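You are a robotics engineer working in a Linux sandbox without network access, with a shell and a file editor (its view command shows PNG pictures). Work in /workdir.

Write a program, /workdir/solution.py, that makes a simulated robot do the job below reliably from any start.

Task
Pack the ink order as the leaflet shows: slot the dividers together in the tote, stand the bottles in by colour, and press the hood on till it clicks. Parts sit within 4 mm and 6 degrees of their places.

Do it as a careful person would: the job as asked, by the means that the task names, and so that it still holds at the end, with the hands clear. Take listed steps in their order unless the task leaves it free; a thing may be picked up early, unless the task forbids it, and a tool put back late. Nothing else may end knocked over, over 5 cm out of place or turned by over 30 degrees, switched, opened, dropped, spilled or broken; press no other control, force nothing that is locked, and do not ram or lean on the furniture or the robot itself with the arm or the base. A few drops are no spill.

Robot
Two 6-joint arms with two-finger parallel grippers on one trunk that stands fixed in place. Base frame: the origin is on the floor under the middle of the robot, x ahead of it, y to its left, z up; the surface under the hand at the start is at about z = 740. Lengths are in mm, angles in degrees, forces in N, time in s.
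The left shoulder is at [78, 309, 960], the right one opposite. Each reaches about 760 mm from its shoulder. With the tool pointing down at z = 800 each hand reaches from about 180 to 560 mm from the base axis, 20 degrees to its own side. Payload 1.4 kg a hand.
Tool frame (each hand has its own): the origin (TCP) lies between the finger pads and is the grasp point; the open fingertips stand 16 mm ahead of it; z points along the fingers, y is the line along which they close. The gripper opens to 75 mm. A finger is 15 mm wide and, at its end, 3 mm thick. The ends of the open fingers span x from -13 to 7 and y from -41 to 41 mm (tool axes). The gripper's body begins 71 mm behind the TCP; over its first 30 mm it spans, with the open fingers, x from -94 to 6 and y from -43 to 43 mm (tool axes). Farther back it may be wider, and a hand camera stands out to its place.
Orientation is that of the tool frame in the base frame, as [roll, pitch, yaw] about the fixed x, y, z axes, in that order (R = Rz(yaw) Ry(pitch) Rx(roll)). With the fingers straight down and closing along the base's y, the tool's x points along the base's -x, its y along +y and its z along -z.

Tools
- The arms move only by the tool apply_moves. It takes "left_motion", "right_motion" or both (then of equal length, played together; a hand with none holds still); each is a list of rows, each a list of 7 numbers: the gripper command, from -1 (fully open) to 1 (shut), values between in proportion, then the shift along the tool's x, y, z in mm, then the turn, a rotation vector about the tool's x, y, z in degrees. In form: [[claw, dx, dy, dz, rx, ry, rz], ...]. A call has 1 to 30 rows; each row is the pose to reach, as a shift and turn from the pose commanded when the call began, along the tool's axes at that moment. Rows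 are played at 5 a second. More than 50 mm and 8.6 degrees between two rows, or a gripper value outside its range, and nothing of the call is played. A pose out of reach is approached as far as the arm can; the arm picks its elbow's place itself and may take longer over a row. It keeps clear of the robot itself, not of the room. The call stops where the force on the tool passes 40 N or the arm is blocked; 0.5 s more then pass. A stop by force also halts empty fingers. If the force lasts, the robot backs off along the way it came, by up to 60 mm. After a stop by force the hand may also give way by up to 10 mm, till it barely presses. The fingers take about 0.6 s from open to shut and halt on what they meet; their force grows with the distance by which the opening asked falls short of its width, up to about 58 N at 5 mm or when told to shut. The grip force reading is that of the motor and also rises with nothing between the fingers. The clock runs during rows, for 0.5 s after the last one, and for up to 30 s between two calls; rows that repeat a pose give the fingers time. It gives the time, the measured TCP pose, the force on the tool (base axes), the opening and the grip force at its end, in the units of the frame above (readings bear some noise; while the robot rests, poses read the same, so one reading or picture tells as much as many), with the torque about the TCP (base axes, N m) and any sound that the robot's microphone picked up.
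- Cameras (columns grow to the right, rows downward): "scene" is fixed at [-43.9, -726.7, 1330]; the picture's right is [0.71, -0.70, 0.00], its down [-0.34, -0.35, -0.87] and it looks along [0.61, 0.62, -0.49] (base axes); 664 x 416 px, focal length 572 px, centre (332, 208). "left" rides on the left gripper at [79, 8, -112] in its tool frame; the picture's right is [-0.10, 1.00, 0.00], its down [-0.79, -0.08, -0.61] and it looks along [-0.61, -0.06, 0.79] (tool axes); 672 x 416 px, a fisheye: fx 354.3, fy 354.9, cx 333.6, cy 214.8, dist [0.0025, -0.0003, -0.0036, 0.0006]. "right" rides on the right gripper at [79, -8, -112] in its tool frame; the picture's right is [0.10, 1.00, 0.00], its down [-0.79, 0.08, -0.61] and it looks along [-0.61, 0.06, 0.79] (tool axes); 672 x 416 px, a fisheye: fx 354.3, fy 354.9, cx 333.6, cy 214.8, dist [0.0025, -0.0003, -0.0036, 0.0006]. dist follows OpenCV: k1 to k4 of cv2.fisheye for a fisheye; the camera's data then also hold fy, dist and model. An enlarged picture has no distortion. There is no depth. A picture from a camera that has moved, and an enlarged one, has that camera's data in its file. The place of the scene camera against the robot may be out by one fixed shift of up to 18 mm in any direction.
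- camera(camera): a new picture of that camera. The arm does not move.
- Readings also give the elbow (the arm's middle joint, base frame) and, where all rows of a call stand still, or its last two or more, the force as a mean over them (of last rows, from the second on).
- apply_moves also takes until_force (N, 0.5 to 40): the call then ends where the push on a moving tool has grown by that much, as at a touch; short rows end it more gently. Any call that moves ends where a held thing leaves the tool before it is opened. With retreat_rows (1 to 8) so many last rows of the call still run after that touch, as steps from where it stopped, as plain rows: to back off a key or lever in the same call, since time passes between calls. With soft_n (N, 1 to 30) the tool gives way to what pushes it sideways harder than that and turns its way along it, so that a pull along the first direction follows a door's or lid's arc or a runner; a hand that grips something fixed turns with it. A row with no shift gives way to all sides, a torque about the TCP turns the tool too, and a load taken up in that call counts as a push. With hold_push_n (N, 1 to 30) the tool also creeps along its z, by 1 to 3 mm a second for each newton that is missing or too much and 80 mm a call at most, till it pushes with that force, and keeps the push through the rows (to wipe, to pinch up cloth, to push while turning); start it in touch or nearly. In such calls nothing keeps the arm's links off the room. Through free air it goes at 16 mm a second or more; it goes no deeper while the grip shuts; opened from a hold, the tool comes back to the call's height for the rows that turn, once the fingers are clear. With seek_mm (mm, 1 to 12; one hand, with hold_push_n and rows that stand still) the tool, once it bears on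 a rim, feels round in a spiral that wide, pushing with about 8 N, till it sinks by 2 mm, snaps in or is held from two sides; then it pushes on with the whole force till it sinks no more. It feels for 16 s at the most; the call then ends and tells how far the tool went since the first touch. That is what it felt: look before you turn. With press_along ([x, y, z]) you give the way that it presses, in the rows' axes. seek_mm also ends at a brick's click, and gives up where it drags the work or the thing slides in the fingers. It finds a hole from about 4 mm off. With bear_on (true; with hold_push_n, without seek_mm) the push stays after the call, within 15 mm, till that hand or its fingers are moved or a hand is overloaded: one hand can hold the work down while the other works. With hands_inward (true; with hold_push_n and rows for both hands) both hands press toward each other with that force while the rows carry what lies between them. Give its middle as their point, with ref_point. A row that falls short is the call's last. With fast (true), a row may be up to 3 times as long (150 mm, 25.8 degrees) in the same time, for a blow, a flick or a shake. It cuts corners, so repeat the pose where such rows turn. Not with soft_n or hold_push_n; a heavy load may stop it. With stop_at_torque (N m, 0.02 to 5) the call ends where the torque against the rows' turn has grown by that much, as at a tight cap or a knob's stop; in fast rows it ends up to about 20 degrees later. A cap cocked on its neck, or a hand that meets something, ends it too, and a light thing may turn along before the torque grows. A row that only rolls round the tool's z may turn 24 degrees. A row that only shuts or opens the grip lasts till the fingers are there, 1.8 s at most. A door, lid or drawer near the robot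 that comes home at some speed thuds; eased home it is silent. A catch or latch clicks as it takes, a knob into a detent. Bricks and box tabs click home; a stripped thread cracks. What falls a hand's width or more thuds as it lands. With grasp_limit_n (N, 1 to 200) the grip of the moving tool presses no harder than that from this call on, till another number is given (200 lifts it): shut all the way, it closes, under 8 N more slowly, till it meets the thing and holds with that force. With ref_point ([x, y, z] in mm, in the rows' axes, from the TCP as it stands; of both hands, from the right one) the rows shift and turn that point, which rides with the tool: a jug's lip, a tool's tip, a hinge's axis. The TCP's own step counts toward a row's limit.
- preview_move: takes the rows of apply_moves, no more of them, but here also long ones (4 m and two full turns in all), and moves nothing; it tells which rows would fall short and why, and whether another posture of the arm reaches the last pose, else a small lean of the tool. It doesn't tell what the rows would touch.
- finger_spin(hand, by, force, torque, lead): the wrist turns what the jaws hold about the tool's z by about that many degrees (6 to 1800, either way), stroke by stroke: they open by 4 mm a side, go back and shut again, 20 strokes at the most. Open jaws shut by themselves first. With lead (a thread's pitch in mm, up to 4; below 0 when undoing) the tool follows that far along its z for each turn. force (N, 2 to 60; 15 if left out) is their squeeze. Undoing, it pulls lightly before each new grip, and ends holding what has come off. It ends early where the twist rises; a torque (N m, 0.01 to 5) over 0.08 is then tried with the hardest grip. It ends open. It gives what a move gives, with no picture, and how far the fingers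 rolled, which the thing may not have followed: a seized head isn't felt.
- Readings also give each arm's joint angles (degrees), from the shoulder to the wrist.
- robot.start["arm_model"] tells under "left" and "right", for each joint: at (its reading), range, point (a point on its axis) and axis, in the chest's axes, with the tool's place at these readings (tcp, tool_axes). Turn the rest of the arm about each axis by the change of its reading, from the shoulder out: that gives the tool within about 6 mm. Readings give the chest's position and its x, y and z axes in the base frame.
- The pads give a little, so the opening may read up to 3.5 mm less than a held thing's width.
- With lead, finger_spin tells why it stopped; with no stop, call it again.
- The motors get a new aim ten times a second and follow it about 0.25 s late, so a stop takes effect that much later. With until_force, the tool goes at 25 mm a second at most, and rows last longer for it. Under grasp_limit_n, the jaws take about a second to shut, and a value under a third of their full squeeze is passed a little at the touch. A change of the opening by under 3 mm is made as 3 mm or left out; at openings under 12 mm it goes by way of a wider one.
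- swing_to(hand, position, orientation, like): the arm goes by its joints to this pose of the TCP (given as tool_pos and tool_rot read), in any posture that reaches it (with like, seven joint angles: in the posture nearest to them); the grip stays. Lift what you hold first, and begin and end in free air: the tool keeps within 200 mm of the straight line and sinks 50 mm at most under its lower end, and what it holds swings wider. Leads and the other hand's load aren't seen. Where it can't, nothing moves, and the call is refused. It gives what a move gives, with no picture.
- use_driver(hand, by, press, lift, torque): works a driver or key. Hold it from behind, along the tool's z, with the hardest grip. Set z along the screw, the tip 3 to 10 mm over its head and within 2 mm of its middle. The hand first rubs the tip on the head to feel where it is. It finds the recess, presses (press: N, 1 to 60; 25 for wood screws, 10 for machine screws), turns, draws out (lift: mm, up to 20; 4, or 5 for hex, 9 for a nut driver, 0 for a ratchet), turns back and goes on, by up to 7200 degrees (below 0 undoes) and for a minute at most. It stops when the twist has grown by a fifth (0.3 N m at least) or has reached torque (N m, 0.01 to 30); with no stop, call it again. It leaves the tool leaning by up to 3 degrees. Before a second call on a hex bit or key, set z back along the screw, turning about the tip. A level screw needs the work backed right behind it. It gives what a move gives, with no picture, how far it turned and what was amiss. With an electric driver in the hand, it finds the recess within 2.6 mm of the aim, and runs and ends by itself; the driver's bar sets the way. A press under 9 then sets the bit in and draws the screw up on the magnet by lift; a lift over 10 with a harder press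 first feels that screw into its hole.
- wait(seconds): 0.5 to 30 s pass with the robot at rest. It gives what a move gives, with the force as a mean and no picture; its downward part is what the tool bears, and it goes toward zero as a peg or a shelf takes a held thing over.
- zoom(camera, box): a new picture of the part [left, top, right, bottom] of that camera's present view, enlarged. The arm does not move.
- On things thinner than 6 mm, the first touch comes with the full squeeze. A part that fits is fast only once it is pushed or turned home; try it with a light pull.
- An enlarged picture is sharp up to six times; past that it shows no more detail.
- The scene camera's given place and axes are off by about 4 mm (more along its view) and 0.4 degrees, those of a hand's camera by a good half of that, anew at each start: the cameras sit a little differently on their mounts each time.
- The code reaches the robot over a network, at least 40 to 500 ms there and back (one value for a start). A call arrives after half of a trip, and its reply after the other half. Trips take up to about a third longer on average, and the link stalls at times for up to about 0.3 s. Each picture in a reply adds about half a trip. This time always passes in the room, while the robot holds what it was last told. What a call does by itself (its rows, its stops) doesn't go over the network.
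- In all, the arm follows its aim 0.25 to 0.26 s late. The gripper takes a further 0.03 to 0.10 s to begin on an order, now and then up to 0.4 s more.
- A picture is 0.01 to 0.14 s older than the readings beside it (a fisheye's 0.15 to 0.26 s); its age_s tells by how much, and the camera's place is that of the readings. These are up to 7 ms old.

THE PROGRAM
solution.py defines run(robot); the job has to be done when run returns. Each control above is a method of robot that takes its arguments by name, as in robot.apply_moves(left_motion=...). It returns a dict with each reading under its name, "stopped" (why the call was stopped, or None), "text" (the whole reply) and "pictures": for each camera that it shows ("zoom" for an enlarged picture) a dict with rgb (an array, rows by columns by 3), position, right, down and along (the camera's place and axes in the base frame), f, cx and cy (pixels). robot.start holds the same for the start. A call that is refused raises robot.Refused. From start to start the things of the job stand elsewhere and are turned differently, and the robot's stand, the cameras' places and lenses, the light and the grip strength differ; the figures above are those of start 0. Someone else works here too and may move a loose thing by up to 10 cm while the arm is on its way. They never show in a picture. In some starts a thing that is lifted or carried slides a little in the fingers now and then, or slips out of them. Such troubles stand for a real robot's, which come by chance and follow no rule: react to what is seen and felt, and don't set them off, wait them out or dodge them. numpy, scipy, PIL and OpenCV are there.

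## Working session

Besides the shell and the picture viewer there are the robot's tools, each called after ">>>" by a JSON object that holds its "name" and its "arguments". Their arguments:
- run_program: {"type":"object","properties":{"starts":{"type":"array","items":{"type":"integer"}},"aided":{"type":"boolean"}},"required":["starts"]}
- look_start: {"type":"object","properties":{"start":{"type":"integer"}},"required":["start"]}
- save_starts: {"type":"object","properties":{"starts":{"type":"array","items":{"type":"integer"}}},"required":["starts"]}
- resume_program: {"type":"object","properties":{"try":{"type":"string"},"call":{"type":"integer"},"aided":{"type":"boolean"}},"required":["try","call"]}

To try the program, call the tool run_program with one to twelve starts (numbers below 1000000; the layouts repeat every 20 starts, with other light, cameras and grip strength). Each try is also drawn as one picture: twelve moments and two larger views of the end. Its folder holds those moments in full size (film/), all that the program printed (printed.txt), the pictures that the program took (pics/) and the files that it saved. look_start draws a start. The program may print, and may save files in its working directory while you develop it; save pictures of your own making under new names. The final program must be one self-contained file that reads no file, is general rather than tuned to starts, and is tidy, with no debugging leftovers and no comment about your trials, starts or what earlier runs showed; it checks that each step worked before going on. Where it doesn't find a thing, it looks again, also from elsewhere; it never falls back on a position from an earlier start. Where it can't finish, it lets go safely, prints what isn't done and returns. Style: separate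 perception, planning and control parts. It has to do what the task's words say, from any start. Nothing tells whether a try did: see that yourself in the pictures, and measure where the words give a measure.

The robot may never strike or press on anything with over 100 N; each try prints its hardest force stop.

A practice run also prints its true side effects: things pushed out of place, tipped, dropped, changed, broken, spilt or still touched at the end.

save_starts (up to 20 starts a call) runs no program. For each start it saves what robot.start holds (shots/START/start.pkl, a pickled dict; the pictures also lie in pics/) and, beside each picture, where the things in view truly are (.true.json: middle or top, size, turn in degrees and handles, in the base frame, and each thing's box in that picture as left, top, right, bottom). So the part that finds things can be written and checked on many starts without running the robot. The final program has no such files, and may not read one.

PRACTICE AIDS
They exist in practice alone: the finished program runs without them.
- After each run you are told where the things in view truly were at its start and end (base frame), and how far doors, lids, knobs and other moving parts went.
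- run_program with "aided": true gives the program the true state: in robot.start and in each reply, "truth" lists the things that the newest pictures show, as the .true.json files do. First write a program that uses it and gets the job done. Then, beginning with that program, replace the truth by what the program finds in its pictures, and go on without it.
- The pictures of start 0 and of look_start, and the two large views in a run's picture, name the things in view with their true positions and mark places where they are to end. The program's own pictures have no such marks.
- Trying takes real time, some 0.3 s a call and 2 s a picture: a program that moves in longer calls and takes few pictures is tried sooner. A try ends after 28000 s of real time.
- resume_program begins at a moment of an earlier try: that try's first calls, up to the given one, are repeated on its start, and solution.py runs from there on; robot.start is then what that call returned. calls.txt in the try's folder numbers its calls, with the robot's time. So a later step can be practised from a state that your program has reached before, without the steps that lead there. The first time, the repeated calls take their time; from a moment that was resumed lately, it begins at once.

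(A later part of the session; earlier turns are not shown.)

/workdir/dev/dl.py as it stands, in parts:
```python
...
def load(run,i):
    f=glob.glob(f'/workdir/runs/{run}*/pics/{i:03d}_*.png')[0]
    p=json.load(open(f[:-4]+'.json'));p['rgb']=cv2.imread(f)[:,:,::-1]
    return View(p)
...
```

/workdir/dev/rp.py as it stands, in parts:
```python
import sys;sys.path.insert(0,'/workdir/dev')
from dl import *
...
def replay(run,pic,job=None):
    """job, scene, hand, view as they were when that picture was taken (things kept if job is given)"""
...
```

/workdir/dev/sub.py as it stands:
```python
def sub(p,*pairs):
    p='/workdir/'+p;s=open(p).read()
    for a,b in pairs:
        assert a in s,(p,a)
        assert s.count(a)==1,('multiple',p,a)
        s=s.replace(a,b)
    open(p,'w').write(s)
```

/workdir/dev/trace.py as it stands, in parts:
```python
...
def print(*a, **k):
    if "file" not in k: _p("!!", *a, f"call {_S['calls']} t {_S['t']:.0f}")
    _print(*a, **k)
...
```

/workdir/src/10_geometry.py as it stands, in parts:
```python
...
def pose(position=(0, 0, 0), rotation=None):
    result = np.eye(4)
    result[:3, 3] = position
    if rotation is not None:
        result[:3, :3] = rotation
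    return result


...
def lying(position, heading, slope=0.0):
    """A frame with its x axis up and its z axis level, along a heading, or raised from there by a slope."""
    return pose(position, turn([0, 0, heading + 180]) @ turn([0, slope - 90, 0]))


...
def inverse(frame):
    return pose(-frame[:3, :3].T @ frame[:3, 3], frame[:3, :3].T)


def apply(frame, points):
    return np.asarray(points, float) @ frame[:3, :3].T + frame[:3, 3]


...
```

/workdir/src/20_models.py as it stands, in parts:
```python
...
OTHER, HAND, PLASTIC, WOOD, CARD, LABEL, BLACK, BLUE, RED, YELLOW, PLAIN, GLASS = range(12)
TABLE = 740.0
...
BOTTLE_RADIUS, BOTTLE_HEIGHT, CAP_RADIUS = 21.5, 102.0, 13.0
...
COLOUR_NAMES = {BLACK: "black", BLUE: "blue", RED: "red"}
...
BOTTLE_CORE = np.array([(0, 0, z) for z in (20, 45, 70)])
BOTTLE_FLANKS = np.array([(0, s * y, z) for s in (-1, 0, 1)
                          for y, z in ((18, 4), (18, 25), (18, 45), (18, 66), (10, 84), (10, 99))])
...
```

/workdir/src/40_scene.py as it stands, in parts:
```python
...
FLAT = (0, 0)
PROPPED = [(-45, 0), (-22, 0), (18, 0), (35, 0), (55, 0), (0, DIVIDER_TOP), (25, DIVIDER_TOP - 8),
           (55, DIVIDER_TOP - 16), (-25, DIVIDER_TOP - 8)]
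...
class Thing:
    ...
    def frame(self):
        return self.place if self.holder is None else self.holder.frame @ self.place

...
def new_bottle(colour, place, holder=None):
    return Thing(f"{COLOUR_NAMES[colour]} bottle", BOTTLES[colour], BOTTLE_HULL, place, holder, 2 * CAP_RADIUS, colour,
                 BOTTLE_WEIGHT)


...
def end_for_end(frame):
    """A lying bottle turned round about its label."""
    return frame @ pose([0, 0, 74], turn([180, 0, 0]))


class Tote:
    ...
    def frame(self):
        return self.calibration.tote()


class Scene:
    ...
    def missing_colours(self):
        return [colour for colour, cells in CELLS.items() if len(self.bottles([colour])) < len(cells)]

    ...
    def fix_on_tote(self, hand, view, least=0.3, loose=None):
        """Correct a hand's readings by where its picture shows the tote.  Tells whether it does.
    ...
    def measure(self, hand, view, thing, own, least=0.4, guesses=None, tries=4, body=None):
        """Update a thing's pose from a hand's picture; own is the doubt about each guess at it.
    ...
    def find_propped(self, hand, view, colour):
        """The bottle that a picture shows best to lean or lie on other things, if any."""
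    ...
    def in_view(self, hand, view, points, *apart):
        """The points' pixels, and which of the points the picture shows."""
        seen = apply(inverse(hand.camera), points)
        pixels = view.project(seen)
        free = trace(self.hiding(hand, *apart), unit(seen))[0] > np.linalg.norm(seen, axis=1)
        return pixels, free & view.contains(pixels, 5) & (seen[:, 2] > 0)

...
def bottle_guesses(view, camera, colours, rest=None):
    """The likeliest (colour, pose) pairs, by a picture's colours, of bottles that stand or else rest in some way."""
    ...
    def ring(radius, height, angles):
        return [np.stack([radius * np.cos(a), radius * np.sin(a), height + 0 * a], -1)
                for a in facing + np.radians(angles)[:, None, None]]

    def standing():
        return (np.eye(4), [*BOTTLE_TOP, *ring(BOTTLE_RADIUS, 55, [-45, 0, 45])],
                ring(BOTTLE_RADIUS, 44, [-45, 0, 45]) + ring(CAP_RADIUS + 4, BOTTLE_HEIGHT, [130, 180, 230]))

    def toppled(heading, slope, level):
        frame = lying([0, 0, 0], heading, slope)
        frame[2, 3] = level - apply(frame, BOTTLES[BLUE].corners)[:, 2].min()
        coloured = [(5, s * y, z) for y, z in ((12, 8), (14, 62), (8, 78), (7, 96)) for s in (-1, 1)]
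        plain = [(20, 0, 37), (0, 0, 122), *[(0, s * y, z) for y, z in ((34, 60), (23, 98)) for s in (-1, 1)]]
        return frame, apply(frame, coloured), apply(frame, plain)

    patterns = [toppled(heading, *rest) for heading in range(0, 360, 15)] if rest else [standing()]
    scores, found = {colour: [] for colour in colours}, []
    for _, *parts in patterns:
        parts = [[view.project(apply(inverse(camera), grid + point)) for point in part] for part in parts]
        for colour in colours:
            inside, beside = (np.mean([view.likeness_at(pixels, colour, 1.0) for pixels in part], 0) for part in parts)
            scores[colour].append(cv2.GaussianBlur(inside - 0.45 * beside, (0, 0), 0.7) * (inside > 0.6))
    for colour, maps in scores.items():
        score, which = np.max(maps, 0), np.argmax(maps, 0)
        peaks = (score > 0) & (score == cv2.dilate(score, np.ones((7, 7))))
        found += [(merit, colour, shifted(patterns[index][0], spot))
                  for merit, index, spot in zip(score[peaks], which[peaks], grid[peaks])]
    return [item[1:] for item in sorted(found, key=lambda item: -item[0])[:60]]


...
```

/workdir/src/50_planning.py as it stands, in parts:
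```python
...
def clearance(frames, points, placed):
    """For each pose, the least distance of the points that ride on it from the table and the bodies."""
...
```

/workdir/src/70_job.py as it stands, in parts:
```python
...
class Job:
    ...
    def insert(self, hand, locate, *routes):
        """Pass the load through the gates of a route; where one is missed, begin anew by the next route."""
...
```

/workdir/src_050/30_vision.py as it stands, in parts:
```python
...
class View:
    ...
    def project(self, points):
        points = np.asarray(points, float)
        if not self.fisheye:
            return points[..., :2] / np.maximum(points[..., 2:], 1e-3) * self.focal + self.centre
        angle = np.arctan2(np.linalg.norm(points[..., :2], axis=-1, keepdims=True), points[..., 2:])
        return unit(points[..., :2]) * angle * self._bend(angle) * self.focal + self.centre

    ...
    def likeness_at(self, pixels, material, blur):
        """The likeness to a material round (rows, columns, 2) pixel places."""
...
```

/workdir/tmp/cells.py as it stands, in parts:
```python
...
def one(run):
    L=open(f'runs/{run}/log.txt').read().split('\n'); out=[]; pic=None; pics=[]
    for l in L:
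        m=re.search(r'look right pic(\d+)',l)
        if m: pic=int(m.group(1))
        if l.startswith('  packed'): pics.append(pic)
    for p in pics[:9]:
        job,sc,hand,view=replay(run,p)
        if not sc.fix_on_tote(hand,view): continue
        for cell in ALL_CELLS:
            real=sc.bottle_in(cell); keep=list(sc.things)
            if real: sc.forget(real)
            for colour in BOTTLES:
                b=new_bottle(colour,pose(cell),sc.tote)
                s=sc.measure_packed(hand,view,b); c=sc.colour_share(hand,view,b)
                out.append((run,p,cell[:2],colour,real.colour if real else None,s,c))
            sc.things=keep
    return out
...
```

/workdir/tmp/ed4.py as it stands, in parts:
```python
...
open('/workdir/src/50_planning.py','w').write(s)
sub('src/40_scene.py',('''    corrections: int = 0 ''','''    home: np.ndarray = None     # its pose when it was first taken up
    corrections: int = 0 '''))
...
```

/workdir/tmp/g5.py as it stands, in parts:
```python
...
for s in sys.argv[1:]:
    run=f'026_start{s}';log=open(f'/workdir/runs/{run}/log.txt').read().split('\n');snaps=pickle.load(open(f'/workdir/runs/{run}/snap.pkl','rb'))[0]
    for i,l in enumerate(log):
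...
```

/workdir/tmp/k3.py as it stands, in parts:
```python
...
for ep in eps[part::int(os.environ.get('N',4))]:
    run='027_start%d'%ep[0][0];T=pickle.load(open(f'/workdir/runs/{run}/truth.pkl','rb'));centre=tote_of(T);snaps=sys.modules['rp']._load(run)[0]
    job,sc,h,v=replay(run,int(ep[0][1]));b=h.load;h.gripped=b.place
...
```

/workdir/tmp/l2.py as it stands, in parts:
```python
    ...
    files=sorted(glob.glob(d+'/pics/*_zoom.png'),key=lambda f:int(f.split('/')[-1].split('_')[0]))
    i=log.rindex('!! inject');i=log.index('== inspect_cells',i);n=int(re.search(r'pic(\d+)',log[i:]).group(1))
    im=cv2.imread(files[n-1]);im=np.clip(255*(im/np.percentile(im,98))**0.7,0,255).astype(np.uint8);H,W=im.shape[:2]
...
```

```bash
cd /workdir && sed -n 1,175p src/50_planning.py
```

```text
# =============================================================================
# Planning: grasps, clearances and paths.
# =============================================================================

AMPLE = 30.0            # a clearance beyond which more makes no difference
FINGER_CREDIT = 9.0     # the fingers may come this much closer to things than the rest of the hand
RELAY_COST = 45.0       # of setting a bottle down on its way
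MISS_COST = 150.0       # of a grasp like one that has failed
BOTTLE_HANDS = {"right": 0, "left": 8}      # the cost of using each hand for a bottle
DIVIDER_OPENING, BOTTLE_OPENING, NARROW_OPENING, WIDE_OPENING, HOOD_OPENING = 18.0, 44.0, 38.0, 58.0, 36.0
TRUNK_FRONT = 200.0     # the tool stays ahead of this
# Changes of the joints that arch a path upward and tuck it in toward the shoulder, the smallest first.
DETOURS = sorted((np.array([0, -arch - tuck, 1.8 * tuck, -0.8 * tuck, 0, 0])
                  for tuck in (0, 6, 12, 20, 30) for arch in (0, 2, 4, 7, 10, 14)), key=lambda change: -change[1])


def obstacles(scene, *apart):
    """What a hand must keep clear of, as (body, pose) pairs."""
    placed = [(thing.hull, thing.frame) for thing in (*scene.things, scene.leaflet) if thing not in apart]
    return placed + [(TRUNK_HULL, np.eye(4))]


def partner_body(hand):
    return hand_body(hand.partner.opening, 10), hand.partner.frame


def clearance(frames, points, placed):
    """For each pose, the least distance of the points that ride on it from the table and the bodies."""
    frames = np.asarray(frames)
    cloud = (points @ frames[:, :3, :3].transpose(0, 2, 1) + frames[:, None, :3, 3]).reshape(-1, 3)
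    least = np.minimum(cloud[:, 2] - TABLE, AMPLE)
    for body, frame in placed:
        local = apply(inverse(frame), cloud)
        near = np.all((local > body.corners.min(0) - AMPLE) & (local < body.corners.max(0) + AMPLE), 1)
        if near.any():
            least[near] = np.minimum(least[near], body.clearance(local[near]))
    return least.reshape(len(frames), -1).min(1)


def hand_clearance(tools, opening, placed):
    fingers, rest = hand_probes(opening)
    return np.minimum(clearance(tools, fingers, placed) + FINGER_CREDIT, clearance(tools, rest, placed))


def within_reach(hand, tool, pivot, most=40):
    """The joints for a pose, tipped toward the robot about a pivot if it is out of reach, and that tip."""
    outward = unit((tool[:3, 3] - hand.linkage.points[0]) * [1, 1, 0])
    tips = np.arange(0, most + 0.1, 0.5)
    joints, room = hand.joints_for([turned_about(tool, pivot, tip * np.cross(outward, UP)) for tip in tips])
    first = np.flatnonzero(room >= 1)
    return (joints[first[0]], tips[first[0]]) if len(first) else (None, np.inf)


def straight_path(hand, *goals, pivot=(0, 0, 0), step=10.0):
    """Joints along straight lines of the tool; pivot is in the tool frame."""
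    tools = []
    for start, goal in zip((hand.frame, *goals), goals):
        change = offset(start, goal)
        count = int(max(np.linalg.norm(change[:3]), 3 * np.linalg.norm(change[3:])) / step) + 1
        tools += [nudge(start, change * share) for share in np.arange(1, count + 1) / count]
    path = [within_reach(hand, tool, apply(tool, pivot))[0] for tool in tools]
    if any(joints is None for joints in path):
        raise Failure(f"the {hand.side} hand cannot reach there")


def free_path(scene, hand, goal_joints):
    """Joints from here to the goal, by the least detour that clears the things."""
    start, load = hand.joints, hand.load
    placed = obstacles(scene, load) + [partner_body(hand)]
    change = offset(hand.frame, hand.tool_at(goal_joints))
    count = int(max(np.linalg.norm(change[:3]) / 18, np.linalg.norm(change[3:]) / 3.5,
                    np.abs(goal_joints - start).max() / 4)) + 3
    share = np.linspace(0, 1, count + 1)
    progress = (1 - np.cos(np.pi * share)) / 2
    best = (-np.inf, None)
    direct = start + np.outer(progress, goal_joints - start)
    high = hand.joints_for(pose([400, hand.linkage.points[0, 1], TABLE + 280], tool_rotation(0, 20)))[0]
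    upward = [(high - direct) * [0, 1, 1, 1, 1, 0] * part for part in (0.4, 0.7, 1)]
    for detour in DETOURS + upward:
        path = direct + np.minimum(1, 1.3 * np.sin(np.pi * share))[:, None] * detour
        if hand.linkage.room(path).min() < min(hand.linkage.room(direct).min(), 0):
            continue
        tools = np.array([hand.tool_at(joints) for joints in path])
        gaps = np.minimum(hand_clearance(tools, hand.opening, placed), tools[:, 0, 3] - TRUNK_FRONT)
        if load is not None:
            gaps = np.minimum(gaps, clearance(tools @ load.place, surface_points(load.hull), placed))
        wanted = np.minimum(22, np.minimum(gaps[0] - 2 + 90 * progress, gaps[-1] - 2 + 90 * (1 - progress)))
        shortfall = np.min(gaps - wanted)
        if shortfall >= 0:
            return path[1:]
        if shortfall > best[0]:
            best = (shortfall, path[1:])
    if best[0] < -16:
        raise Failure(f"the {hand.side} hand has no free way")
    return best[1]


def surface_points(body):
    return np.vstack([body.corners, Body.outline(body, None, 15.0)[0]])


@dataclass
class End:
    """Where a thing is taken from or put: the poses that will do, each with its cost."""
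    thing: object
    options: list
    top: float              # the hand must also reach the thing with its origin at this height
    others: tuple = ()      # obstacles besides the things


@dataclass
class Transfer:
    """One hand's way of taking a thing from where it is to a goal."""
    cost: float = np.inf
    hand: object = None
    thing: object = None
    source: np.ndarray = None   # the thing's pose, among those that look the same
    grip: np.ndarray = None     # the tool's pose in the thing's frame
    goal: np.ndarray = None
    opening: float = 0.0

    def poised(self, distance):
        """The tool's pose some way short of its grip on the thing."""
        tool = self.thing.frame @ self.grip
        return shifted(tool, distance * unit(UP - tool[:3, 1] * tool[2, 1]))

    def keep_turn(self, anchor):
        """Of the thing's newly measured pose, keep only where one of its points is."""
        shift = apply(self.thing.frame, anchor) - apply(self.source, anchor)
        self.thing.move_to(shifted(self.source, shift), self.thing.holder)


def alike(frame, yaws, cost=0.0):
    return [(nudge(frame, [0, 0, 0, 0, 0, yaw]), cost) for yaw in yaws]


def rate_end(scene, hand, end, grips, opening):
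    """For each grip the cost of the best option, by the room to move and to things, and that option."""
    frames, costs = (np.array(column) for column in zip(*end.options))
    tools = frames[:, None] @ np.array([grip for grip, _ in grips])
    raised = tools.copy()
    raised[..., 2, 3] += end.top - frames[:, None, 2, 3]
    joints, room = hand.joints_for(tools)
    room = np.minimum(room, hand.joints_for(raised)[1])
    gaps = np.zeros_like(room)
    if (room >= 1).any():
        gaps[room >= 1] = hand_clearance(tools[room >= 1], opening, [*obstacles(scene, end.thing), *end.others])
    misses = sum(np.abs((tools - missed) / [0.25, 0.25, 0.25, 25]).max((2, 3)) < 1 for missed in scene.misses)
    costs = (costs[:, None] + MISS_COST * misses + np.where(gaps < 5, np.inf, 0.35 * np.maximum(24 - gaps, 0) ** 2)
             + 0.15 * np.maximum(22 - room, 0) ** 2
             + 0.04 * np.abs(joints[..., 5]) + 0.1 * np.abs(joints[..., 4] - 90))
    return costs.min(0), frames[costs.argmin(0)]


def plan_transfers(scene, hand_costs, sources, goals, grips, opening):
    """For each source and each goal the cheapest transfer; the grips come with their costs."""
    table = [[Transfer() for _ in goals] for _ in sources]
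    for side, hand_cost in hand_costs.items():
        hand = scene.hands[side]
        rated = [[rate_end(scene, hand, end, grips, opening) for end in ends] for ends in (sources, goals)]
        for (i, (taking, taken)), (j, (putting, put)) in itertools.product(*map(enumerate, rated)):
            costs = hand_cost + taking + putting + [cost for _, cost in grips]
            k = costs.argmin()
            if costs[k] < table[i][j].cost:
                table[i][j] = Transfer(costs[k], hand, sources[i].thing, taken[k], grips[k][0], put[k], opening)
    return table


def cheapest(*rows):
    return min(itertools.chain(*rows), key=lambda transfer: transfer.cost, default=Transfer())
```

```bash
cd /workdir && cat > tmp/p1.py <<'E'
import sys,re;sys.path.insert(0,'/workdir/dev')
from rp import *
import rp
def cases(run):
    log=open(f'/workdir/runs/{run}/log.txt').read()
    for m in re.finditer(r'!! inject (\w+) bottle (\w+)',log):
        i=log.find('== inspect_cells',m.end()); j=log.find('\n== ',i+5)
        if i<0: continue
        pics=[int(x) for x in re.findall(r'look right pic(\d+)',log[i:j])]
        yield m.group(1),m.group(2),pics
NAME={v:k for k,v in COLOUR_NAMES.items()}
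for s in sys.argv[1:]:
    run='053_start'+s; truth=pickle.load(open(f'/workdir/runs/{run}/truth.pkl','rb'))
    for col,kind,pics in cases(run):
        job=None;out=[]
        for pic in pics:
            job,sc,hand,view=replay(run,pic,job)
            if pic==pics[0]: missing=NAME[col] in sc.missing_colours()
            sc.fix_on_tote(hand,view);t=time.process_time()
            b=sc.find_propped(hand,view,NAME[col])
            out.append('none' if not b else f'{np.round(b.middle).astype(int)} {np.round(b.frame[:3,2],2)}')
        T=[t for t in truth.get((pics[0],True),[]) if col in t['name'] and 'bottle' in t['name']]
        odd=[np.round(t.get('middle',t.get('top'))).astype(int) for t in T]
        print(s,col,kind,'missing' if missing else 'known',pics,out,'truth',*odd,flush=True)
E
python - <<'E'
import pickle
t=pickle.load(open('/workdir/runs/053_start5/truth.pkl','rb'));k=list(t)[100];print(k,t[k][:3])
E
export OMP_NUM_THREADS=1; (python tmp/p1.py 0 3 5 7 8 > tmp/p1a.txt 2>&1 & python tmp/p1.py 11 13 14 16 17 19 1 > tmp/p1b.txt 2>&1; wait); cat tmp/p1a.txt tmp/p1b.txt | cut -c1-330
```

```text
(54, False) [{'name': 'short divider', 'centre': [539.0, 156.0, 782.0], 'size': [147.0, 3.0, 72.0], 'yaw': -7.0, 'tilt': 0, 'foot_top_z': [746.0, 818.0]}, {'name': 'short divider', 'centre': [535.0, -9.0, 784.0], 'size': [147.0, 3.0, 72.0], 'yaw': 0.0, 'tilt': 0, 'foot_top_z': [748.0, 820.0]}, {'name': 'short divider', 'centre': [535.0, -59.0, 784.0], 'size': [147.0, 3.0, 72.0], 'yaw': 0.0, 'tilt': 0, 'foot_top_z': [748.0, 820.0]}]
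AttributeError: 'NoneType' object has no attribute 'rint'

The above exception was the direct cause of the following exception:

Traceback (most recent call last):
  File "/workdir/tmp/p1.py", line 23, in <module>
    odd=[np.round(t.get('middle',t.get('top'))).astype(int) for t in T]
         ~~~~~~~~^^^^^^^^^^^^^^^^^^^^^^^^^^^^^^
TypeError: loop of ufunc does not support argument 0 of type NoneType which has no callable rint method
AttributeError: 'NoneType' object has no attribute 'rint'

The above exception was the direct cause of the following exception:

Traceback (most recent call last):
  File "/workdir/tmp/p1.py", line 23, in <module>
    odd=[np.round(t.get('middle',t.get('top'))).astype(int) for t in T]
         ~~~~~~~~^^^^^^^^^^^^^^^^^^^^^^^^^^^^^^
TypeError: loop of ufunc does not support argument 0 of type NoneType which has no callable rint method
```

```bash
cd /workdir && sed -i "s/odd=\[.*/odd=[(np.round(t['centre']).astype(int).tolist(),t['tilt']) for t in T if t['tilt']>10 or t['centre'][2]>810]/" tmp/p1.py
export OMP_NUM_THREADS=1; (python tmp/p1.py 0 3 5 7 8 > tmp/p1a.txt 2>&1 & python tmp/p1.py 11 13 14 16 17 19 1 > tmp/p1b.txt 2>&1; wait); cat tmp/p1a.txt tmp/p1b.txt | cut -c1-330
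```

```text
0 black top missing [122, 123, 124] ['none', 'none', 'none'] truth ([495, -63, 871], 0)
3 black lean known [79] ['none'] truth ([539, -203, 761], 90)
3 blue lean missing [188, 189, 190] ['[ 420 -156  796] [ 0.48 -0.22  0.85]', '[ 420 -155  794] [ 0.48 -0.21  0.85]', '[ 419 -157  797] [ 0.49 -0.24  0.84]'] truth ([428, -157, 793], 34)
3 red top missing [267, 268, 269] ['none', '[ 605 -200  837] [ 0.85 -0.1  -0.51]', 'none'] truth
5 black lean missing [115, 116] ['[ 483 -154  786] [0.08 0.75 0.65]', 'none'] truth ([491, -148, 787], 51)
7 black top missing [122, 123, 124] ['none', 'none', 'none'] truth ([737, 301, 22], 90)
8 black top missing [98, 99, 100] ['none', 'none', 'none'] truth ([475, -104, 853], 0)
8 red lean known [168, 169, 170] ['none', 'none', 'none'] truth
8 blue lean missing [239, 240, 241] ['[ 582 -132  790] [0.01 0.61 0.79]', '[ 581 -131  792] [0.01 0.61 0.79]', '[ 581 -130  790] [0.02 0.61 0.79]'] truth ([580, -144, 791], 39)
11 black lean missing [125, 126, 127] ['[421 -32 792] [ 0.61 -0.11  0.78]', 'none', 'none'] truth ([424, -28, 791], 41)
13 black lean missing [104] ['none'] truth ([647, -176, 787], 50)
14 black top missing [98, 99, 100] ['none', 'none', 'none'] truth ([497, -35, 837], 45)
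16 black top known [77] ['[550 -38 844] [0.97 0.01 0.25]'] truth ([557, -34, 841], 74)
17 black lean missing [118, 119, 120] ['none', '[418 -34 782] [0.78 0.15 0.61]', '[417 -31 783] [0.77 0.15 0.62]'] truth ([417, -36, 786], 53)
17 blue top known [182] ['none'] truth ([702, -139, 762], 90)
19 black top missing [123, 124, 125] ['none', '[529 -90 835] [-0.08 -0.99 -0.13]', '[527 -92 844] [ 0.2   0.93 -0.31]'] truth ([521, -88, 838], 97)
19 blue lean missing [207, 208, 209] ['none', '[471 -28 783] [ 0.76 -0.27  0.6 ]', '[470 -28 785] [ 0.76 -0.28  0.59]'] truth ([464, -29, 785], 55)
19 red lean missing [324, 325, 326] ['[ 479 -147  787] [0.73 0.03 0.68]', '[ 480 -147  786] [0.74 0.04 0.67]', '[ 479 -146  787] [0.74 0.02 0.68]'] truth
1 black lean missing [121, 122, 123] ['none', 'none', 'none'] truth ([465, -149, 787], 51)
1 blue lean missing [215, 216, 217] ['none', 'none', 'none'] truth ([292, -371, 22], 90)
```

```bash
cd /workdir && sed -n 120,150p src/20_models.py; grep -n "def likeness" -A22 src/30_vision.py | head -70; grep -n "def find_body" -A50 src/30_vision.py; grep -n "class Fit" -A16 src/30_vision.py
```

```text
def hand_probes(opening):
    """Points on the fingers, and on the rest of the hand, for telling what it would touch."""
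    half, wide = opening / 2, max(43, opening / 2 + 24)
    fingers = [(x, s * y, z) for z in (16, 8, 0, -8, -18, -30, -44) for s in (-1, 1)
               for x0, x1, thick in [[np.interp(-z, -FINGER[:, 0], FINGER[:, k]) for k in (1, 2, 3)]]
               for x in np.linspace(x0, x1, 3) for y in (half, half + thick)]
    rest = [(x, y, z) for x in (-95, -60, -25, 7) for y in np.linspace(-wide, wide, 5) for z in (-58, -92)]
    rest += list(itertools.product((73, 88, 102), (-20, 0, 20), (-137, -123, -109)))
    rest += [(x, 0, -123) for x in (15, 35, 55)]
    rest += [(-44 + 38 * np.cos(a), 38 * np.sin(a), z) for a in np.arange(6) * np.pi / 3
             for z in (-130, -180, -240)]
    return np.array(fingers), np.array(rest, float)


TOTE, NEST, RACK, OPEN_FINGERS = tote_body(), nest_body(), rack_body(), open_fingers_body()
DIVIDERS = {length: divider_body(length) for length in (LONG, SHORT)}
BOTTLES = {colour: bottle_body(colour) for colour in (BLACK, BLUE, RED)}
COLOUR_NAMES = {BLACK: "black", BLUE: "blue", RED: "red"}
BOTTLE_TOP = np.array([(r * np.cos(a), r * np.sin(a), z) for a in np.arange(8) * np.pi / 4
                       for r, z in ((10, BOTTLE_HEIGHT), (18, 71))])
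BOTTLE_CORE = np.array([(0, 0, z) for z in (20, 45, 70)])
BOTTLE_FLANKS = np.array([(0, s * y, z) for s in (-1, 0, 1)
                          for y, z in ((18, 4), (18, 25), (18, 45), (18, 66), (10, 84), (10, 99))])
CELLS = {BLACK: [(0, y * PITCH, TOTE_FLOOR) for y in (-1.5, -0.5, 0.5, 1.5)],
         BLUE: [(x * PITCH, y * PITCH, TOTE_FLOOR) for x in (-1, 1) for y in (-0.5, 0.5)],
         RED: [(x * PITCH, y * PITCH, TOTE_FLOOR) for x in (-1, 1) for y in (-1.5, 1.5)]}
ALL_CELLS = list(itertools.chain(*CELLS.values()))
DIVIDER_SEATS = ([(upright([x, 0, TOTE_FLOOR], -90), LONG) for x in (PITCH / 2, -PITCH / 2)]
                 + [(upright([0, y, TOTE_FLOOR]), SHORT) for y in (-PITCH, 0, PITCH)])
RACK_LENGTHS = (SHORT, SHORT, SHORT, LONG, LONG)
21:def likeness(rgb, material, hues=HUES):
22-    """How well colours agree with a material, from 0 to 1."""
23-    if material not in hues:
24-        return np.ones(rgb.shape[:-1], np.float32)
25-    logs = np.log(rgb + np.float32(6))
26-    miss = 0
27-    for channel, (low, high) in zip((0, 2), hues[material]):
28-        hue = logs[..., channel] - logs[..., 1]
29-        miss = miss + (hue - np.clip(hue, low, high)) ** 2
30-    return np.exp(-miss / np.float32(2 * 0.06 ** 2))
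31-
32-
33-class View:
34-    """A picture with its camera.  Points are given in the camera's frame."""
35-
36-    def __init__(self, picture):
37-        self.rgb = picture["rgb"].astype(np.float32)
38-        axes = nearest_rotation([picture[name] for name in ("right", "down", "along")])
39-        self.camera = pose(picture["position"], axes)
40-        self.focal = np.array([picture["f"], picture.get("fy", picture["f"])])
41-        self.centre = np.array([picture["cx"], picture["cy"]]) - 0.5
42-        self.fisheye = picture.get("model") == "fisheye"
43-        self.distortion = np.array(picture["dist"] if self.fisheye else np.zeros(4), float)
--
73:    def likeness_at(self, pixels, material, blur):
74-        """The likeness to a material round (rows, columns, 2) pixel places."""
75-        if (material, blur) not in self._likeness:
76-            half = cv2.resize(self.rgb, None, fx=0.5, fy=0.5, interpolation=cv2.INTER_AREA)
77-            alike = likeness(half, material)
78-            if material == BLACK:
79-                alike *= np.clip(4 - 5 * half[..., 1] / np.median(half[..., 1]), 0, 1)
80-            self._likeness[material, blur] = cv2.GaussianBlur(alike, (0, 0), blur / 2)
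81-        return cv2.remap(self._likeness[material, blur], (pixels / 2 - 0.25).astype(np.float32), None,
82-                         cv2.INTER_LINEAR, borderValue=0.3)
83-
84-
85-class EdgeSet:
86-    """The visible edge points of one body, and the picture's edges that may be theirs."""
87-
88-    def __init__(self, view, placed, index, reach, spacing=4.0):
89-        self.view, self.index, self.spacing = view, index, spacing
90-        self._predict(placed)
91-        self._search(reach)
92-
93-    def _predict(self, placed):
94-        view, (body, frame) = self.view, placed[self.index]
95-        points, directions = body.outline(inverse(frame)[:3, 3], self.spacing)
280:def find_body(view, body, expected, spread, others=(), enough=0.5, tries=4, marker=None):
281-    """Fit a body near where it is expected, and failing that wherever its colours show it to be."""
282-    near = best = fit_body(view, body, expected, spread, others)
283-    marker, fits = marker or body, []
284-    for seed in range(tries):
285-        if seed == 0:
286-            fits = fits_around(view, body, expected, spread, others, expected)
287-        elif best.support < enough or best.points < 30:
288-            start = search_body(view, marker, expected, spread, others, min(9, marker.radius / 10), seed)
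289-            fits = [fit_body(view, body, expected, spread, others, start=start),
290-                    *fits_around(view, body, expected, spread / 4, others, start)]
291-        best = max([best, *fits], key=lambda found: found.worth)
292-    return best if best.worth > 1.08 * near.worth else near
183:class Fit:
184-    frame: np.ndarray      # the body's pose in the camera's frame
185-    support: float         # the mean merit of the edges under its outline, 0 to 1
186-    points: int
187-    doubt: np.ndarray      # the covariance of its shift and turn
188-
189-    @property
190-    def worth(self):
191-        return self.support * min(self.points, 60)
192-
193-
194-def fit_body(view, body, expected, spread, others=(), reach=8.0, start=None, spacing=4.0):
195-    """Fit one body to the picture's edges, among other bodies that may hide it.
196-
197-    spread is the covariance of the expected pose's shift and turn along the body's
198-    axes.  reach is how far its outline may be from the picture's, in mm.
199-    """
```

```bash
cd /workdir && sed -n 1,20p src/30_vision.py; grep -n "def bottle_body" -A16 src/20_models.py; grep -n "WHITE\|LABEL" src/*.py | head; cat > tmp/p2.py <<'E'
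import sys,re;sys.path.insert(0,'/workdir/dev')
from rp import *
NAME={v:k for k,v in COLOUR_NAMES.items()}
for s,col,pics in [('14','black',[98,99,100]),('11','black',[125,126,127]),('5','black',[115,116]),('1','black',[121,122,123]),('3','red',[267,268,269]),('17','black',[118])]:
    run='053_start'+s; truth=pickle.load(open(f'/workdir/runs/{run}/truth.pkl','rb'))
    T=[t for t in truth.get((pics[0],True),[]) if col in t['name'] and 'bottle' in t['name'] and t['tilt']>10]
    print(s,T)
E
python tmp/p2.py
```

```text
# =============================================================================
# Perception, part 1: pictures, colours, and fitting shapes to their edges.
# =============================================================================

# For each material the range of log(red / green) and log(blue / green).
HUES = {
    PLASTIC: ((-0.36, 0.04), (0.00, 0.36)),
    WOOD: ((0.02, 0.75), (-0.80, -0.15)),
    CARD: ((-0.05, 0.55), (-0.85, -0.15)),
    LABEL: ((-0.20, 0.20), (-0.22, 0.18)),
    BLACK: ((-0.28, 0.22), (-0.25, 0.28)),
    BLUE: ((-1.50, -0.15), (0.42, 1.60)),
    RED: ((0.70, 3.00), (-0.50, 0.60)),
    YELLOW: ((0.00, 0.45), (-3.00, -0.80)),
}
RIM_HUES = {**HUES, YELLOW: ((0.00, 0.45), (-3.00, -0.20))}     # gloss pales a face that is seen edge-on


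80:def bottle_body(colour):
81-    """A bottle as it looks: rounded corners and gloss take a little off its upper part."""
82-    return RoundBody([(21.5, 0.3, 21.5, 24.6, PLAIN), (21.75, 24.6, 21.75, 49.6, LABEL),
83-                      (21.2, 49.6, 20.8, 68, colour), (20.8, 68, 9.2, 82, colour),
84-                      (12.6, 82, 11.7, 101.9, colour)])
85-
86-
87-def hood_body(walls):
88-    """The hood along x, standing on the origin, or its handle alone."""
89-    a, b, top = HOOD_SIZE
90-    return RoundedBlock(HANDLE_CENTRE, HANDLE_SIZE, 3.3, YELLOW,
91-                        [block((-a, a), (-b, b), (0, top), GLASS)] * walls)
92-
93-
94-def hand_body(opening, margin=0.0):
95-    """Fingers, body and wrist in the tool frame, grown by a margin."""
96-    half, m = opening / 2, margin
src/20_models.py:7:OTHER, HAND, PLASTIC, WOOD, CARD, LABEL, BLACK, BLUE, RED, YELLOW, PLAIN, GLASS = range(12)
src/20_models.py:31:              block((-a - wall - 0.2, -a - wall), (-60.1, 60.1), (13.5, 37.5), LABEL)]
src/20_models.py:82:    return RoundBody([(21.5, 0.3, 21.5, 24.6, PLAIN), (21.75, 24.6, 21.75, 49.6, LABEL),
src/20_models.py:162:LEAFLET = Body([Solid([(x, y, z) for x, z in ((0, 0), (106, 262), (190, 0)) for y in (-210, 210)], LABEL)])
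src/30_vision.py:12:    LABEL: ((-0.20, 0.20), (-0.22, 0.18)),
14 [{'name': 'black ink bottle', 'centre': [497.0, -35.0, 837.0], 'size': [43.0, 43.0, 102.0], 'yaw': 44.0, 'tilt': 45, 'foot_top_z': [780.0, 894.0]}]
11 [{'name': 'black ink bottle', 'centre': [424.0, -28.0, 791.0], 'size': [43.0, 43.0, 102.0], 'yaw': 123.0, 'tilt': 41, 'foot_top_z': [733.0, 849.0]}]
5 [{'name': 'black ink bottle', 'centre': [491.0, -148.0, 787.0], 'size': [43.0, 43.0, 102.0], 'yaw': 133.0, 'tilt': 51, 'foot_top_z': [731.0, 843.0]}]
1 [{'name': 'black ink bottle', 'centre': [465.0, -149.0, 787.0], 'size': [43.0, 43.0, 102.0], 'yaw': 116.0, 'tilt': 51, 'foot_top_z': [735.0, 838.0]}]
3 []
17 [{'name': 'black ink bottle', 'centre': [417.0, -36.0, 786.0], 'size': [43.0, 43.0, 102.0], 'yaw': 24.0, 'tilt': 53, 'foot_top_z': [736.0, 836.0]}]
```

```bash
cd /workdir && cat > tmp/p2.py <<'E'
import sys,re;sys.path.insert(0,'/workdir/dev')
from rp import *
NAME={v:k for k,v in COLOUR_NAMES.items()}
CASES=[('14','black',[98,99,100]),('11','black',[125,126,127]),('5','black',[115,116]),('1','black',[121,122,123]),('17','black',[118,119]),('19','black',[123,124,125]),('19','blue',[207]),('13','black',[104])]
out={}
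for s,col,pics in CASES[int(sys.argv[1])::2]:
    run='053_start'+s; truth=pickle.load(open(f'/workdir/runs/{run}/truth.pkl','rb'))
    T=[t for t in truth.get((pics[0],True),[]) if col in t['name'] and 'bottle' in t['name'] and t['tilt']>10][0]
    job=None;best=None
    for pic in pics:
        job,sc,hand,view=replay(run,pic,job);sc.fix_on_tote(hand,view)
        b=new_bottle(NAME[col],np.eye(4))
        G=[lying(np.array(T['centre']),h,90-T['tilt'])@pose([0,0,-46]) for h in range(0,360,20)]
        sup=sc.measure(hand,view,b,[8,8,8,8,10,.1],0.0,G,tries=0)
        core=apply(b.frame,BOTTLE_CORE)
        gap=min(t.body.clearance(apply(inverse(t.frame)@b.frame,BOTTLE_CORE)).min() for t in (*sc.things,sc.leaflet))
        shown=sc.in_view(hand,view,apply(b.frame,BOTTLE_FLANKS))[1].mean()
        ranks=[]
        for rest in PROPPED:
            gs=[f for _,f in bottle_guesses(view,hand.camera,[NAME[col]],rest)]
            d=[min(np.abs(apply(f,BOTTLE_CORE)-core).max(),np.abs(apply(end_for_end(f),BOTTLE_CORE)-core).max()) for f in gs]
            if d and min(d)<22: ranks.append((rest[0],int(rest[1]),int(np.argmin(d)),int(min(d))))
        print(s,col,pic,f'sup{sup:.2f}',np.round(b.middle),np.round(b.frame[:3,2],2),f'gap{gap:.0f} shown{shown:.2f} low{apply(b.frame,b.body.corners)[:,2].min()-TABLE:.0f}',ranks,flush=True)
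E
export OMP_NUM_THREADS=1; (python tmp/p2.py 0 > tmp/p1a.txt 2>&1 & python tmp/p2.py 1 > tmp/p1b.txt 2>&1; wait); cat tmp/p1a.txt tmp/p1b.txt | cut -c1-230
```

```text
14 black 98 sup0.73 [498. -29. 838.] [0.68 0.01 0.74] gap15 shown1.00 low46 [(55, 63, 14, 21)]
14 black 99 sup0.70 [494. -30. 844.] [0.64 0.   0.77] gap18 shown1.00 low51 [(0, 79, 26, 20), (25, 71, 8, 19)]
14 black 100 sup0.75 [498. -29. 838.] [ 0.68 -0.01  0.73] gap15 shown1.00 low46 [(55, 63, 45, 21)]
5 black 115 sup0.41 [ 483. -149.  792.] [-0.57 -0.5   0.65] gap13 shown0.89 low3 [(35, 0, 12, 11), (55, 0, 13, 17)]
5 black 116 sup0.47 [ 484. -147.  791.] [-0.71 -0.4   0.58] gap12 shown0.89 low4 [(18, 0, 25, 19), (35, 0, 26, 11)]
17 black 118 sup0.77 [417. -34. 783.] [0.77 0.15 0.62] gap18 shown1.00 low-5 [(18, 0, 9, 13), (35, 0, 12, 8), (55, 0, 7, 14)]
17 black 119 sup0.43 [416. -35. 787.] [-0.75 -0.3   0.58] gap16 shown0.94 low-1 [(-45, 0, 36, 19), (35, 0, 29, 17)]
19 blue 207 sup0.72 [470. -30. 785.] [ 0.75 -0.28  0.6 ] gap23 shown1.00 low-2 [(-22, 0, 8, 9), (18, 0, 0, 14), (35, 0, 1, 6), (55, 0, 1, 12)]
11 black 125 sup0.39 [428. -28. 790.] [ 0.32 -0.47  0.83] gap16 shown1.00 low-4 [(-45, 0, 24, 20), (35, 0, 6, 18), (55, 0, 0, 18)]
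11 black 126 sup0.37 [421. -36. 803.] [-0.12 -0.6   0.79] gap23 shown1.00 low9 [(-45, 0, 20, 21), (35, 0, 7, 19), (55, 0, 2, 9)]
11 black 127 sup0.69 [422. -30. 791.] [ 0.62 -0.13  0.77] gap17 shown1.00 low-1 [(35, 0, 7, 10)]
1 black 121 sup0.34 [ 469. -145.  786.] [0.12 0.76 0.64] gap18 shown0.94 low-3 [(-22, 0, 5, 13), (18, 0, 16, 16), (35, 0, 14, 8)]
1 black 122 sup0.37 [ 461. -146.  791.] [-0.6   0.5   0.62] gap15 shown1.00 low3 [(18, 0, 35, 20)]
1 black 123 sup0.50 [ 470. -141.  780.] [-0.06  0.79  0.61] gap14 shown0.89 low-8 [(18, 0, 3, 9), (35, 0, 0, 11)]
19 black 123 sup0.45 [522. -92. 837.] [ 0.07 -0.99 -0.1 ] gap16 shown1.00 low75 [(0, 79, 3, 6), (-25, 71, 1, 16)]
19 black 124 sup0.72 [530. -90. 835.] [-0.07 -0.99 -0.14] gap12 shown1.00 low72 [(0, 79, 2, 10), (25, 71, 4, 15), (-25, 71, 3, 17)]
19 black 125 sup0.67 [ 522. -103.  846.] [-0.12 -0.99 -0.06] gap26 shown1.00 low85 [(0, 79, 4, 16), (25, 71, 24, 18), (-25, 71, 2, 9)]
13 black 104 sup0.80 [ 640. -177.  788.] [-0.72 -0.18  0.67] gap3 shown1.00 low-2 [(18, 0, 26, 18), (35, 0, 37, 20)]
```

```bash
cd /workdir && cp -r src src_053 && python - <<'E'
import sys;sys.path.insert(0,'dev')
from sub import sub
sub('src/30_vision.py',("""            if material == BLACK:
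                alike *= np.clip(4 - 5 * half[..., 1] / np.median(half[..., 1]), 0, 1)
""","""            if material in (BLACK, LABEL):
                dark = np.clip(4 - 5 * half[..., 1] / np.median(half[..., 1]), 0, 1)
                alike *= dark if material == BLACK else 1 - dark
"""))
sub('src/40_scene.py',("""                ring(BOTTLE_RADIUS, 44, [-45, 0, 45]) + ring(CAP_RADIUS + 4, BOTTLE_HEIGHT, [130, 180, 230]))
""","""                ring(BOTTLE_RADIUS, 44, [-45, 0, 45]) + ring(CAP_RADIUS + 4, BOTTLE_HEIGHT, [130, 180, 230]), [])
"""),
("""        return frame, apply(frame, coloured), apply(frame, plain)
""","""        label = [(17, y, z) for y in (-13, 13) for z in (29, 45)] if (slope, level) != FLAT else []
        return frame, apply(frame, coloured), apply(frame, plain), [apply(frame, point) for point in label]
"""),
("""        parts = [[view.project(apply(inverse(camera), grid + point)) for point in part] for part in parts]
        for colour in colours:
""","""        *parts, label = [[view.project(apply(inverse(camera), grid + point)) for point in part] for part in parts]
        pale = sum(view.likeness_at(pixels, LABEL, 1.0) for pixels in label) / 8
        for colour in colours:
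"""),
("cv2.GaussianBlur(inside - 0.45 * beside, (0, 0), 0.7)","cv2.GaussianBlur(inside + pale - 0.45 * beside, (0, 0), 0.7)"))
E
grep -n "likeness_at" src/*.py | cut -c1-150
export OMP_NUM_THREADS=1; (python tmp/p2.py 0 > tmp/p1a.txt 2>&1 & python tmp/p2.py 1 > tmp/p1b.txt 2>&1; wait); cat tmp/p1a.txt tmp/p1b.txt | cut -c1-230
```

```text
src/30_vision.py:73:    def likeness_at(self, pixels, material, blur):
src/30_vision.py:274:            score += view.likeness_at(pixels[:, mine], material, blur) @ share
src/40_scene.py:390:        return view.likeness_at(pixels[None, shown], bottle.colour, 1.5).mean() if shown.mean() > 0.45 else np.nan
src/40_scene.py:419:        pale = sum(view.likeness_at(pixels, LABEL, 1.0) for pixels in label) / 8
src/40_scene.py:421:            inside, beside = (np.mean([view.likeness_at(pixels, colour, 1.0) for pixels in part], 0) for part in parts)
14 black 98 sup0.73 [498. -29. 838.] [0.68 0.01 0.74] gap15 shown1.00 low46 []
14 black 99 sup0.70 [494. -30. 844.] [0.64 0.   0.77] gap18 shown1.00 low51 []
14 black 100 sup0.75 [498. -29. 838.] [ 0.68 -0.01  0.73] gap15 shown1.00 low46 [(55, 63, 2, 21)]
5 black 115 sup0.41 [ 483. -149.  792.] [-0.57 -0.5   0.65] gap13 shown0.89 low3 []
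5 black 116 sup0.47 [ 484. -147.  791.] [-0.71 -0.4   0.58] gap12 shown0.89 low4 []
17 black 118 sup0.77 [417. -34. 783.] [0.77 0.15 0.62] gap18 shown1.00 low-5 [(-22, 0, 10, 7), (18, 0, 0, 13), (35, 0, 0, 4), (55, 0, 1, 14)]
17 black 119 sup0.43 [416. -35. 787.] [-0.75 -0.3   0.58] gap16 shown0.94 low-1 [(-45, 0, 59, 19)]
19 blue 207 sup0.72 [470. -30. 785.] [ 0.75 -0.28  0.6 ] gap23 shown1.00 low-2 [(-45, 0, 0, 20), (-22, 0, 1, 9), (18, 0, 0, 14), (35, 0, 0, 6), (55, 0, 0, 12)]
11 black 125 sup0.39 [428. -28. 790.] [ 0.32 -0.47  0.83] gap16 shown1.00 low-4 [(55, 0, 16, 18)]
11 black 126 sup0.37 [421. -36. 803.] [-0.12 -0.6   0.79] gap23 shown1.00 low9 [(-45, 0, 30, 20), (55, 0, 7, 19)]
11 black 127 sup0.69 [422. -30. 791.] [ 0.62 -0.13  0.77] gap17 shown1.00 low-1 [(35, 0, 0, 10)]
1 black 121 sup0.34 [ 469. -145.  786.] [0.12 0.76 0.64] gap18 shown0.94 low-3 [(-45, 0, 20, 19), (-22, 0, 1, 10), (18, 0, 18, 16), (35, 0, 11, 7)]
1 black 122 sup0.37 [ 461. -146.  791.] [-0.6   0.5   0.62] gap15 shown1.00 low3 [(35, 0, 25, 18)]
1 black 123 sup0.50 [ 470. -141.  780.] [-0.06  0.79  0.61] gap14 shown0.89 low-8 [(-22, 0, 1, 7), (18, 0, 0, 9), (35, 0, 1, 7), (55, 0, 1, 17)]
19 black 123 sup0.45 [522. -92. 837.] [ 0.07 -0.99 -0.1 ] gap16 shown1.00 low75 [(0, 79, 0, 6), (-25, 71, 0, 16)]
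19 black 124 sup0.72 [530. -90. 835.] [-0.07 -0.99 -0.14] gap12 shown1.00 low72 [(0, 79, 0, 10), (25, 71, 1, 15), (-25, 71, 0, 19)]
19 black 125 sup0.67 [ 522. -103.  846.] [-0.12 -0.99 -0.06] gap26 shown1.00 low85 [(0, 79, 4, 10), (25, 71, 16, 13), (-25, 71, 1, 10)]
13 black 104 sup0.80 [ 640. -177.  788.] [-0.72 -0.18  0.67] gap3 shown1.00 low-2 [(55, 0, 8, 21)]
```

```bash
cd /workdir; grep -l "Not done" runs/0[3-5]*/printed.txt | tr '\n' ' '
```

```text
runs/030_start110/printed.txt runs/033_start133/printed.txt runs/033_start134/printed.txt runs/033_start139/printed.txt runs/033_start146/printed.txt runs/034_start142/printed.txt runs/034_start159/printed.txt runs/042_start278/printed.txt runs/042_start280/printed.txt runs/042_start294/printed.txt runs/046_start10/printed.txt runs/046_start11/printed.txt runs/046_start2/printed.txt runs/046_start5/printed.txt runs/046_start7/printed.txt runs/046_start9/printed.txt runs/048_start10/printed.txt runs/048_start3/printed.txt runs/051_start316/printed.txt runs/053_start0/printed.txt runs/053_start1/printed.txt runs/053_start11/printed.txt runs/053_start13/printed.txt runs/053_start14/printed.txt runs/053_start16/printed.txt runs/053_start17/printed.txt runs/053_start3/printed.txt runs/053_start5/printed.txt runs/053_start7/printed.txt 
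```

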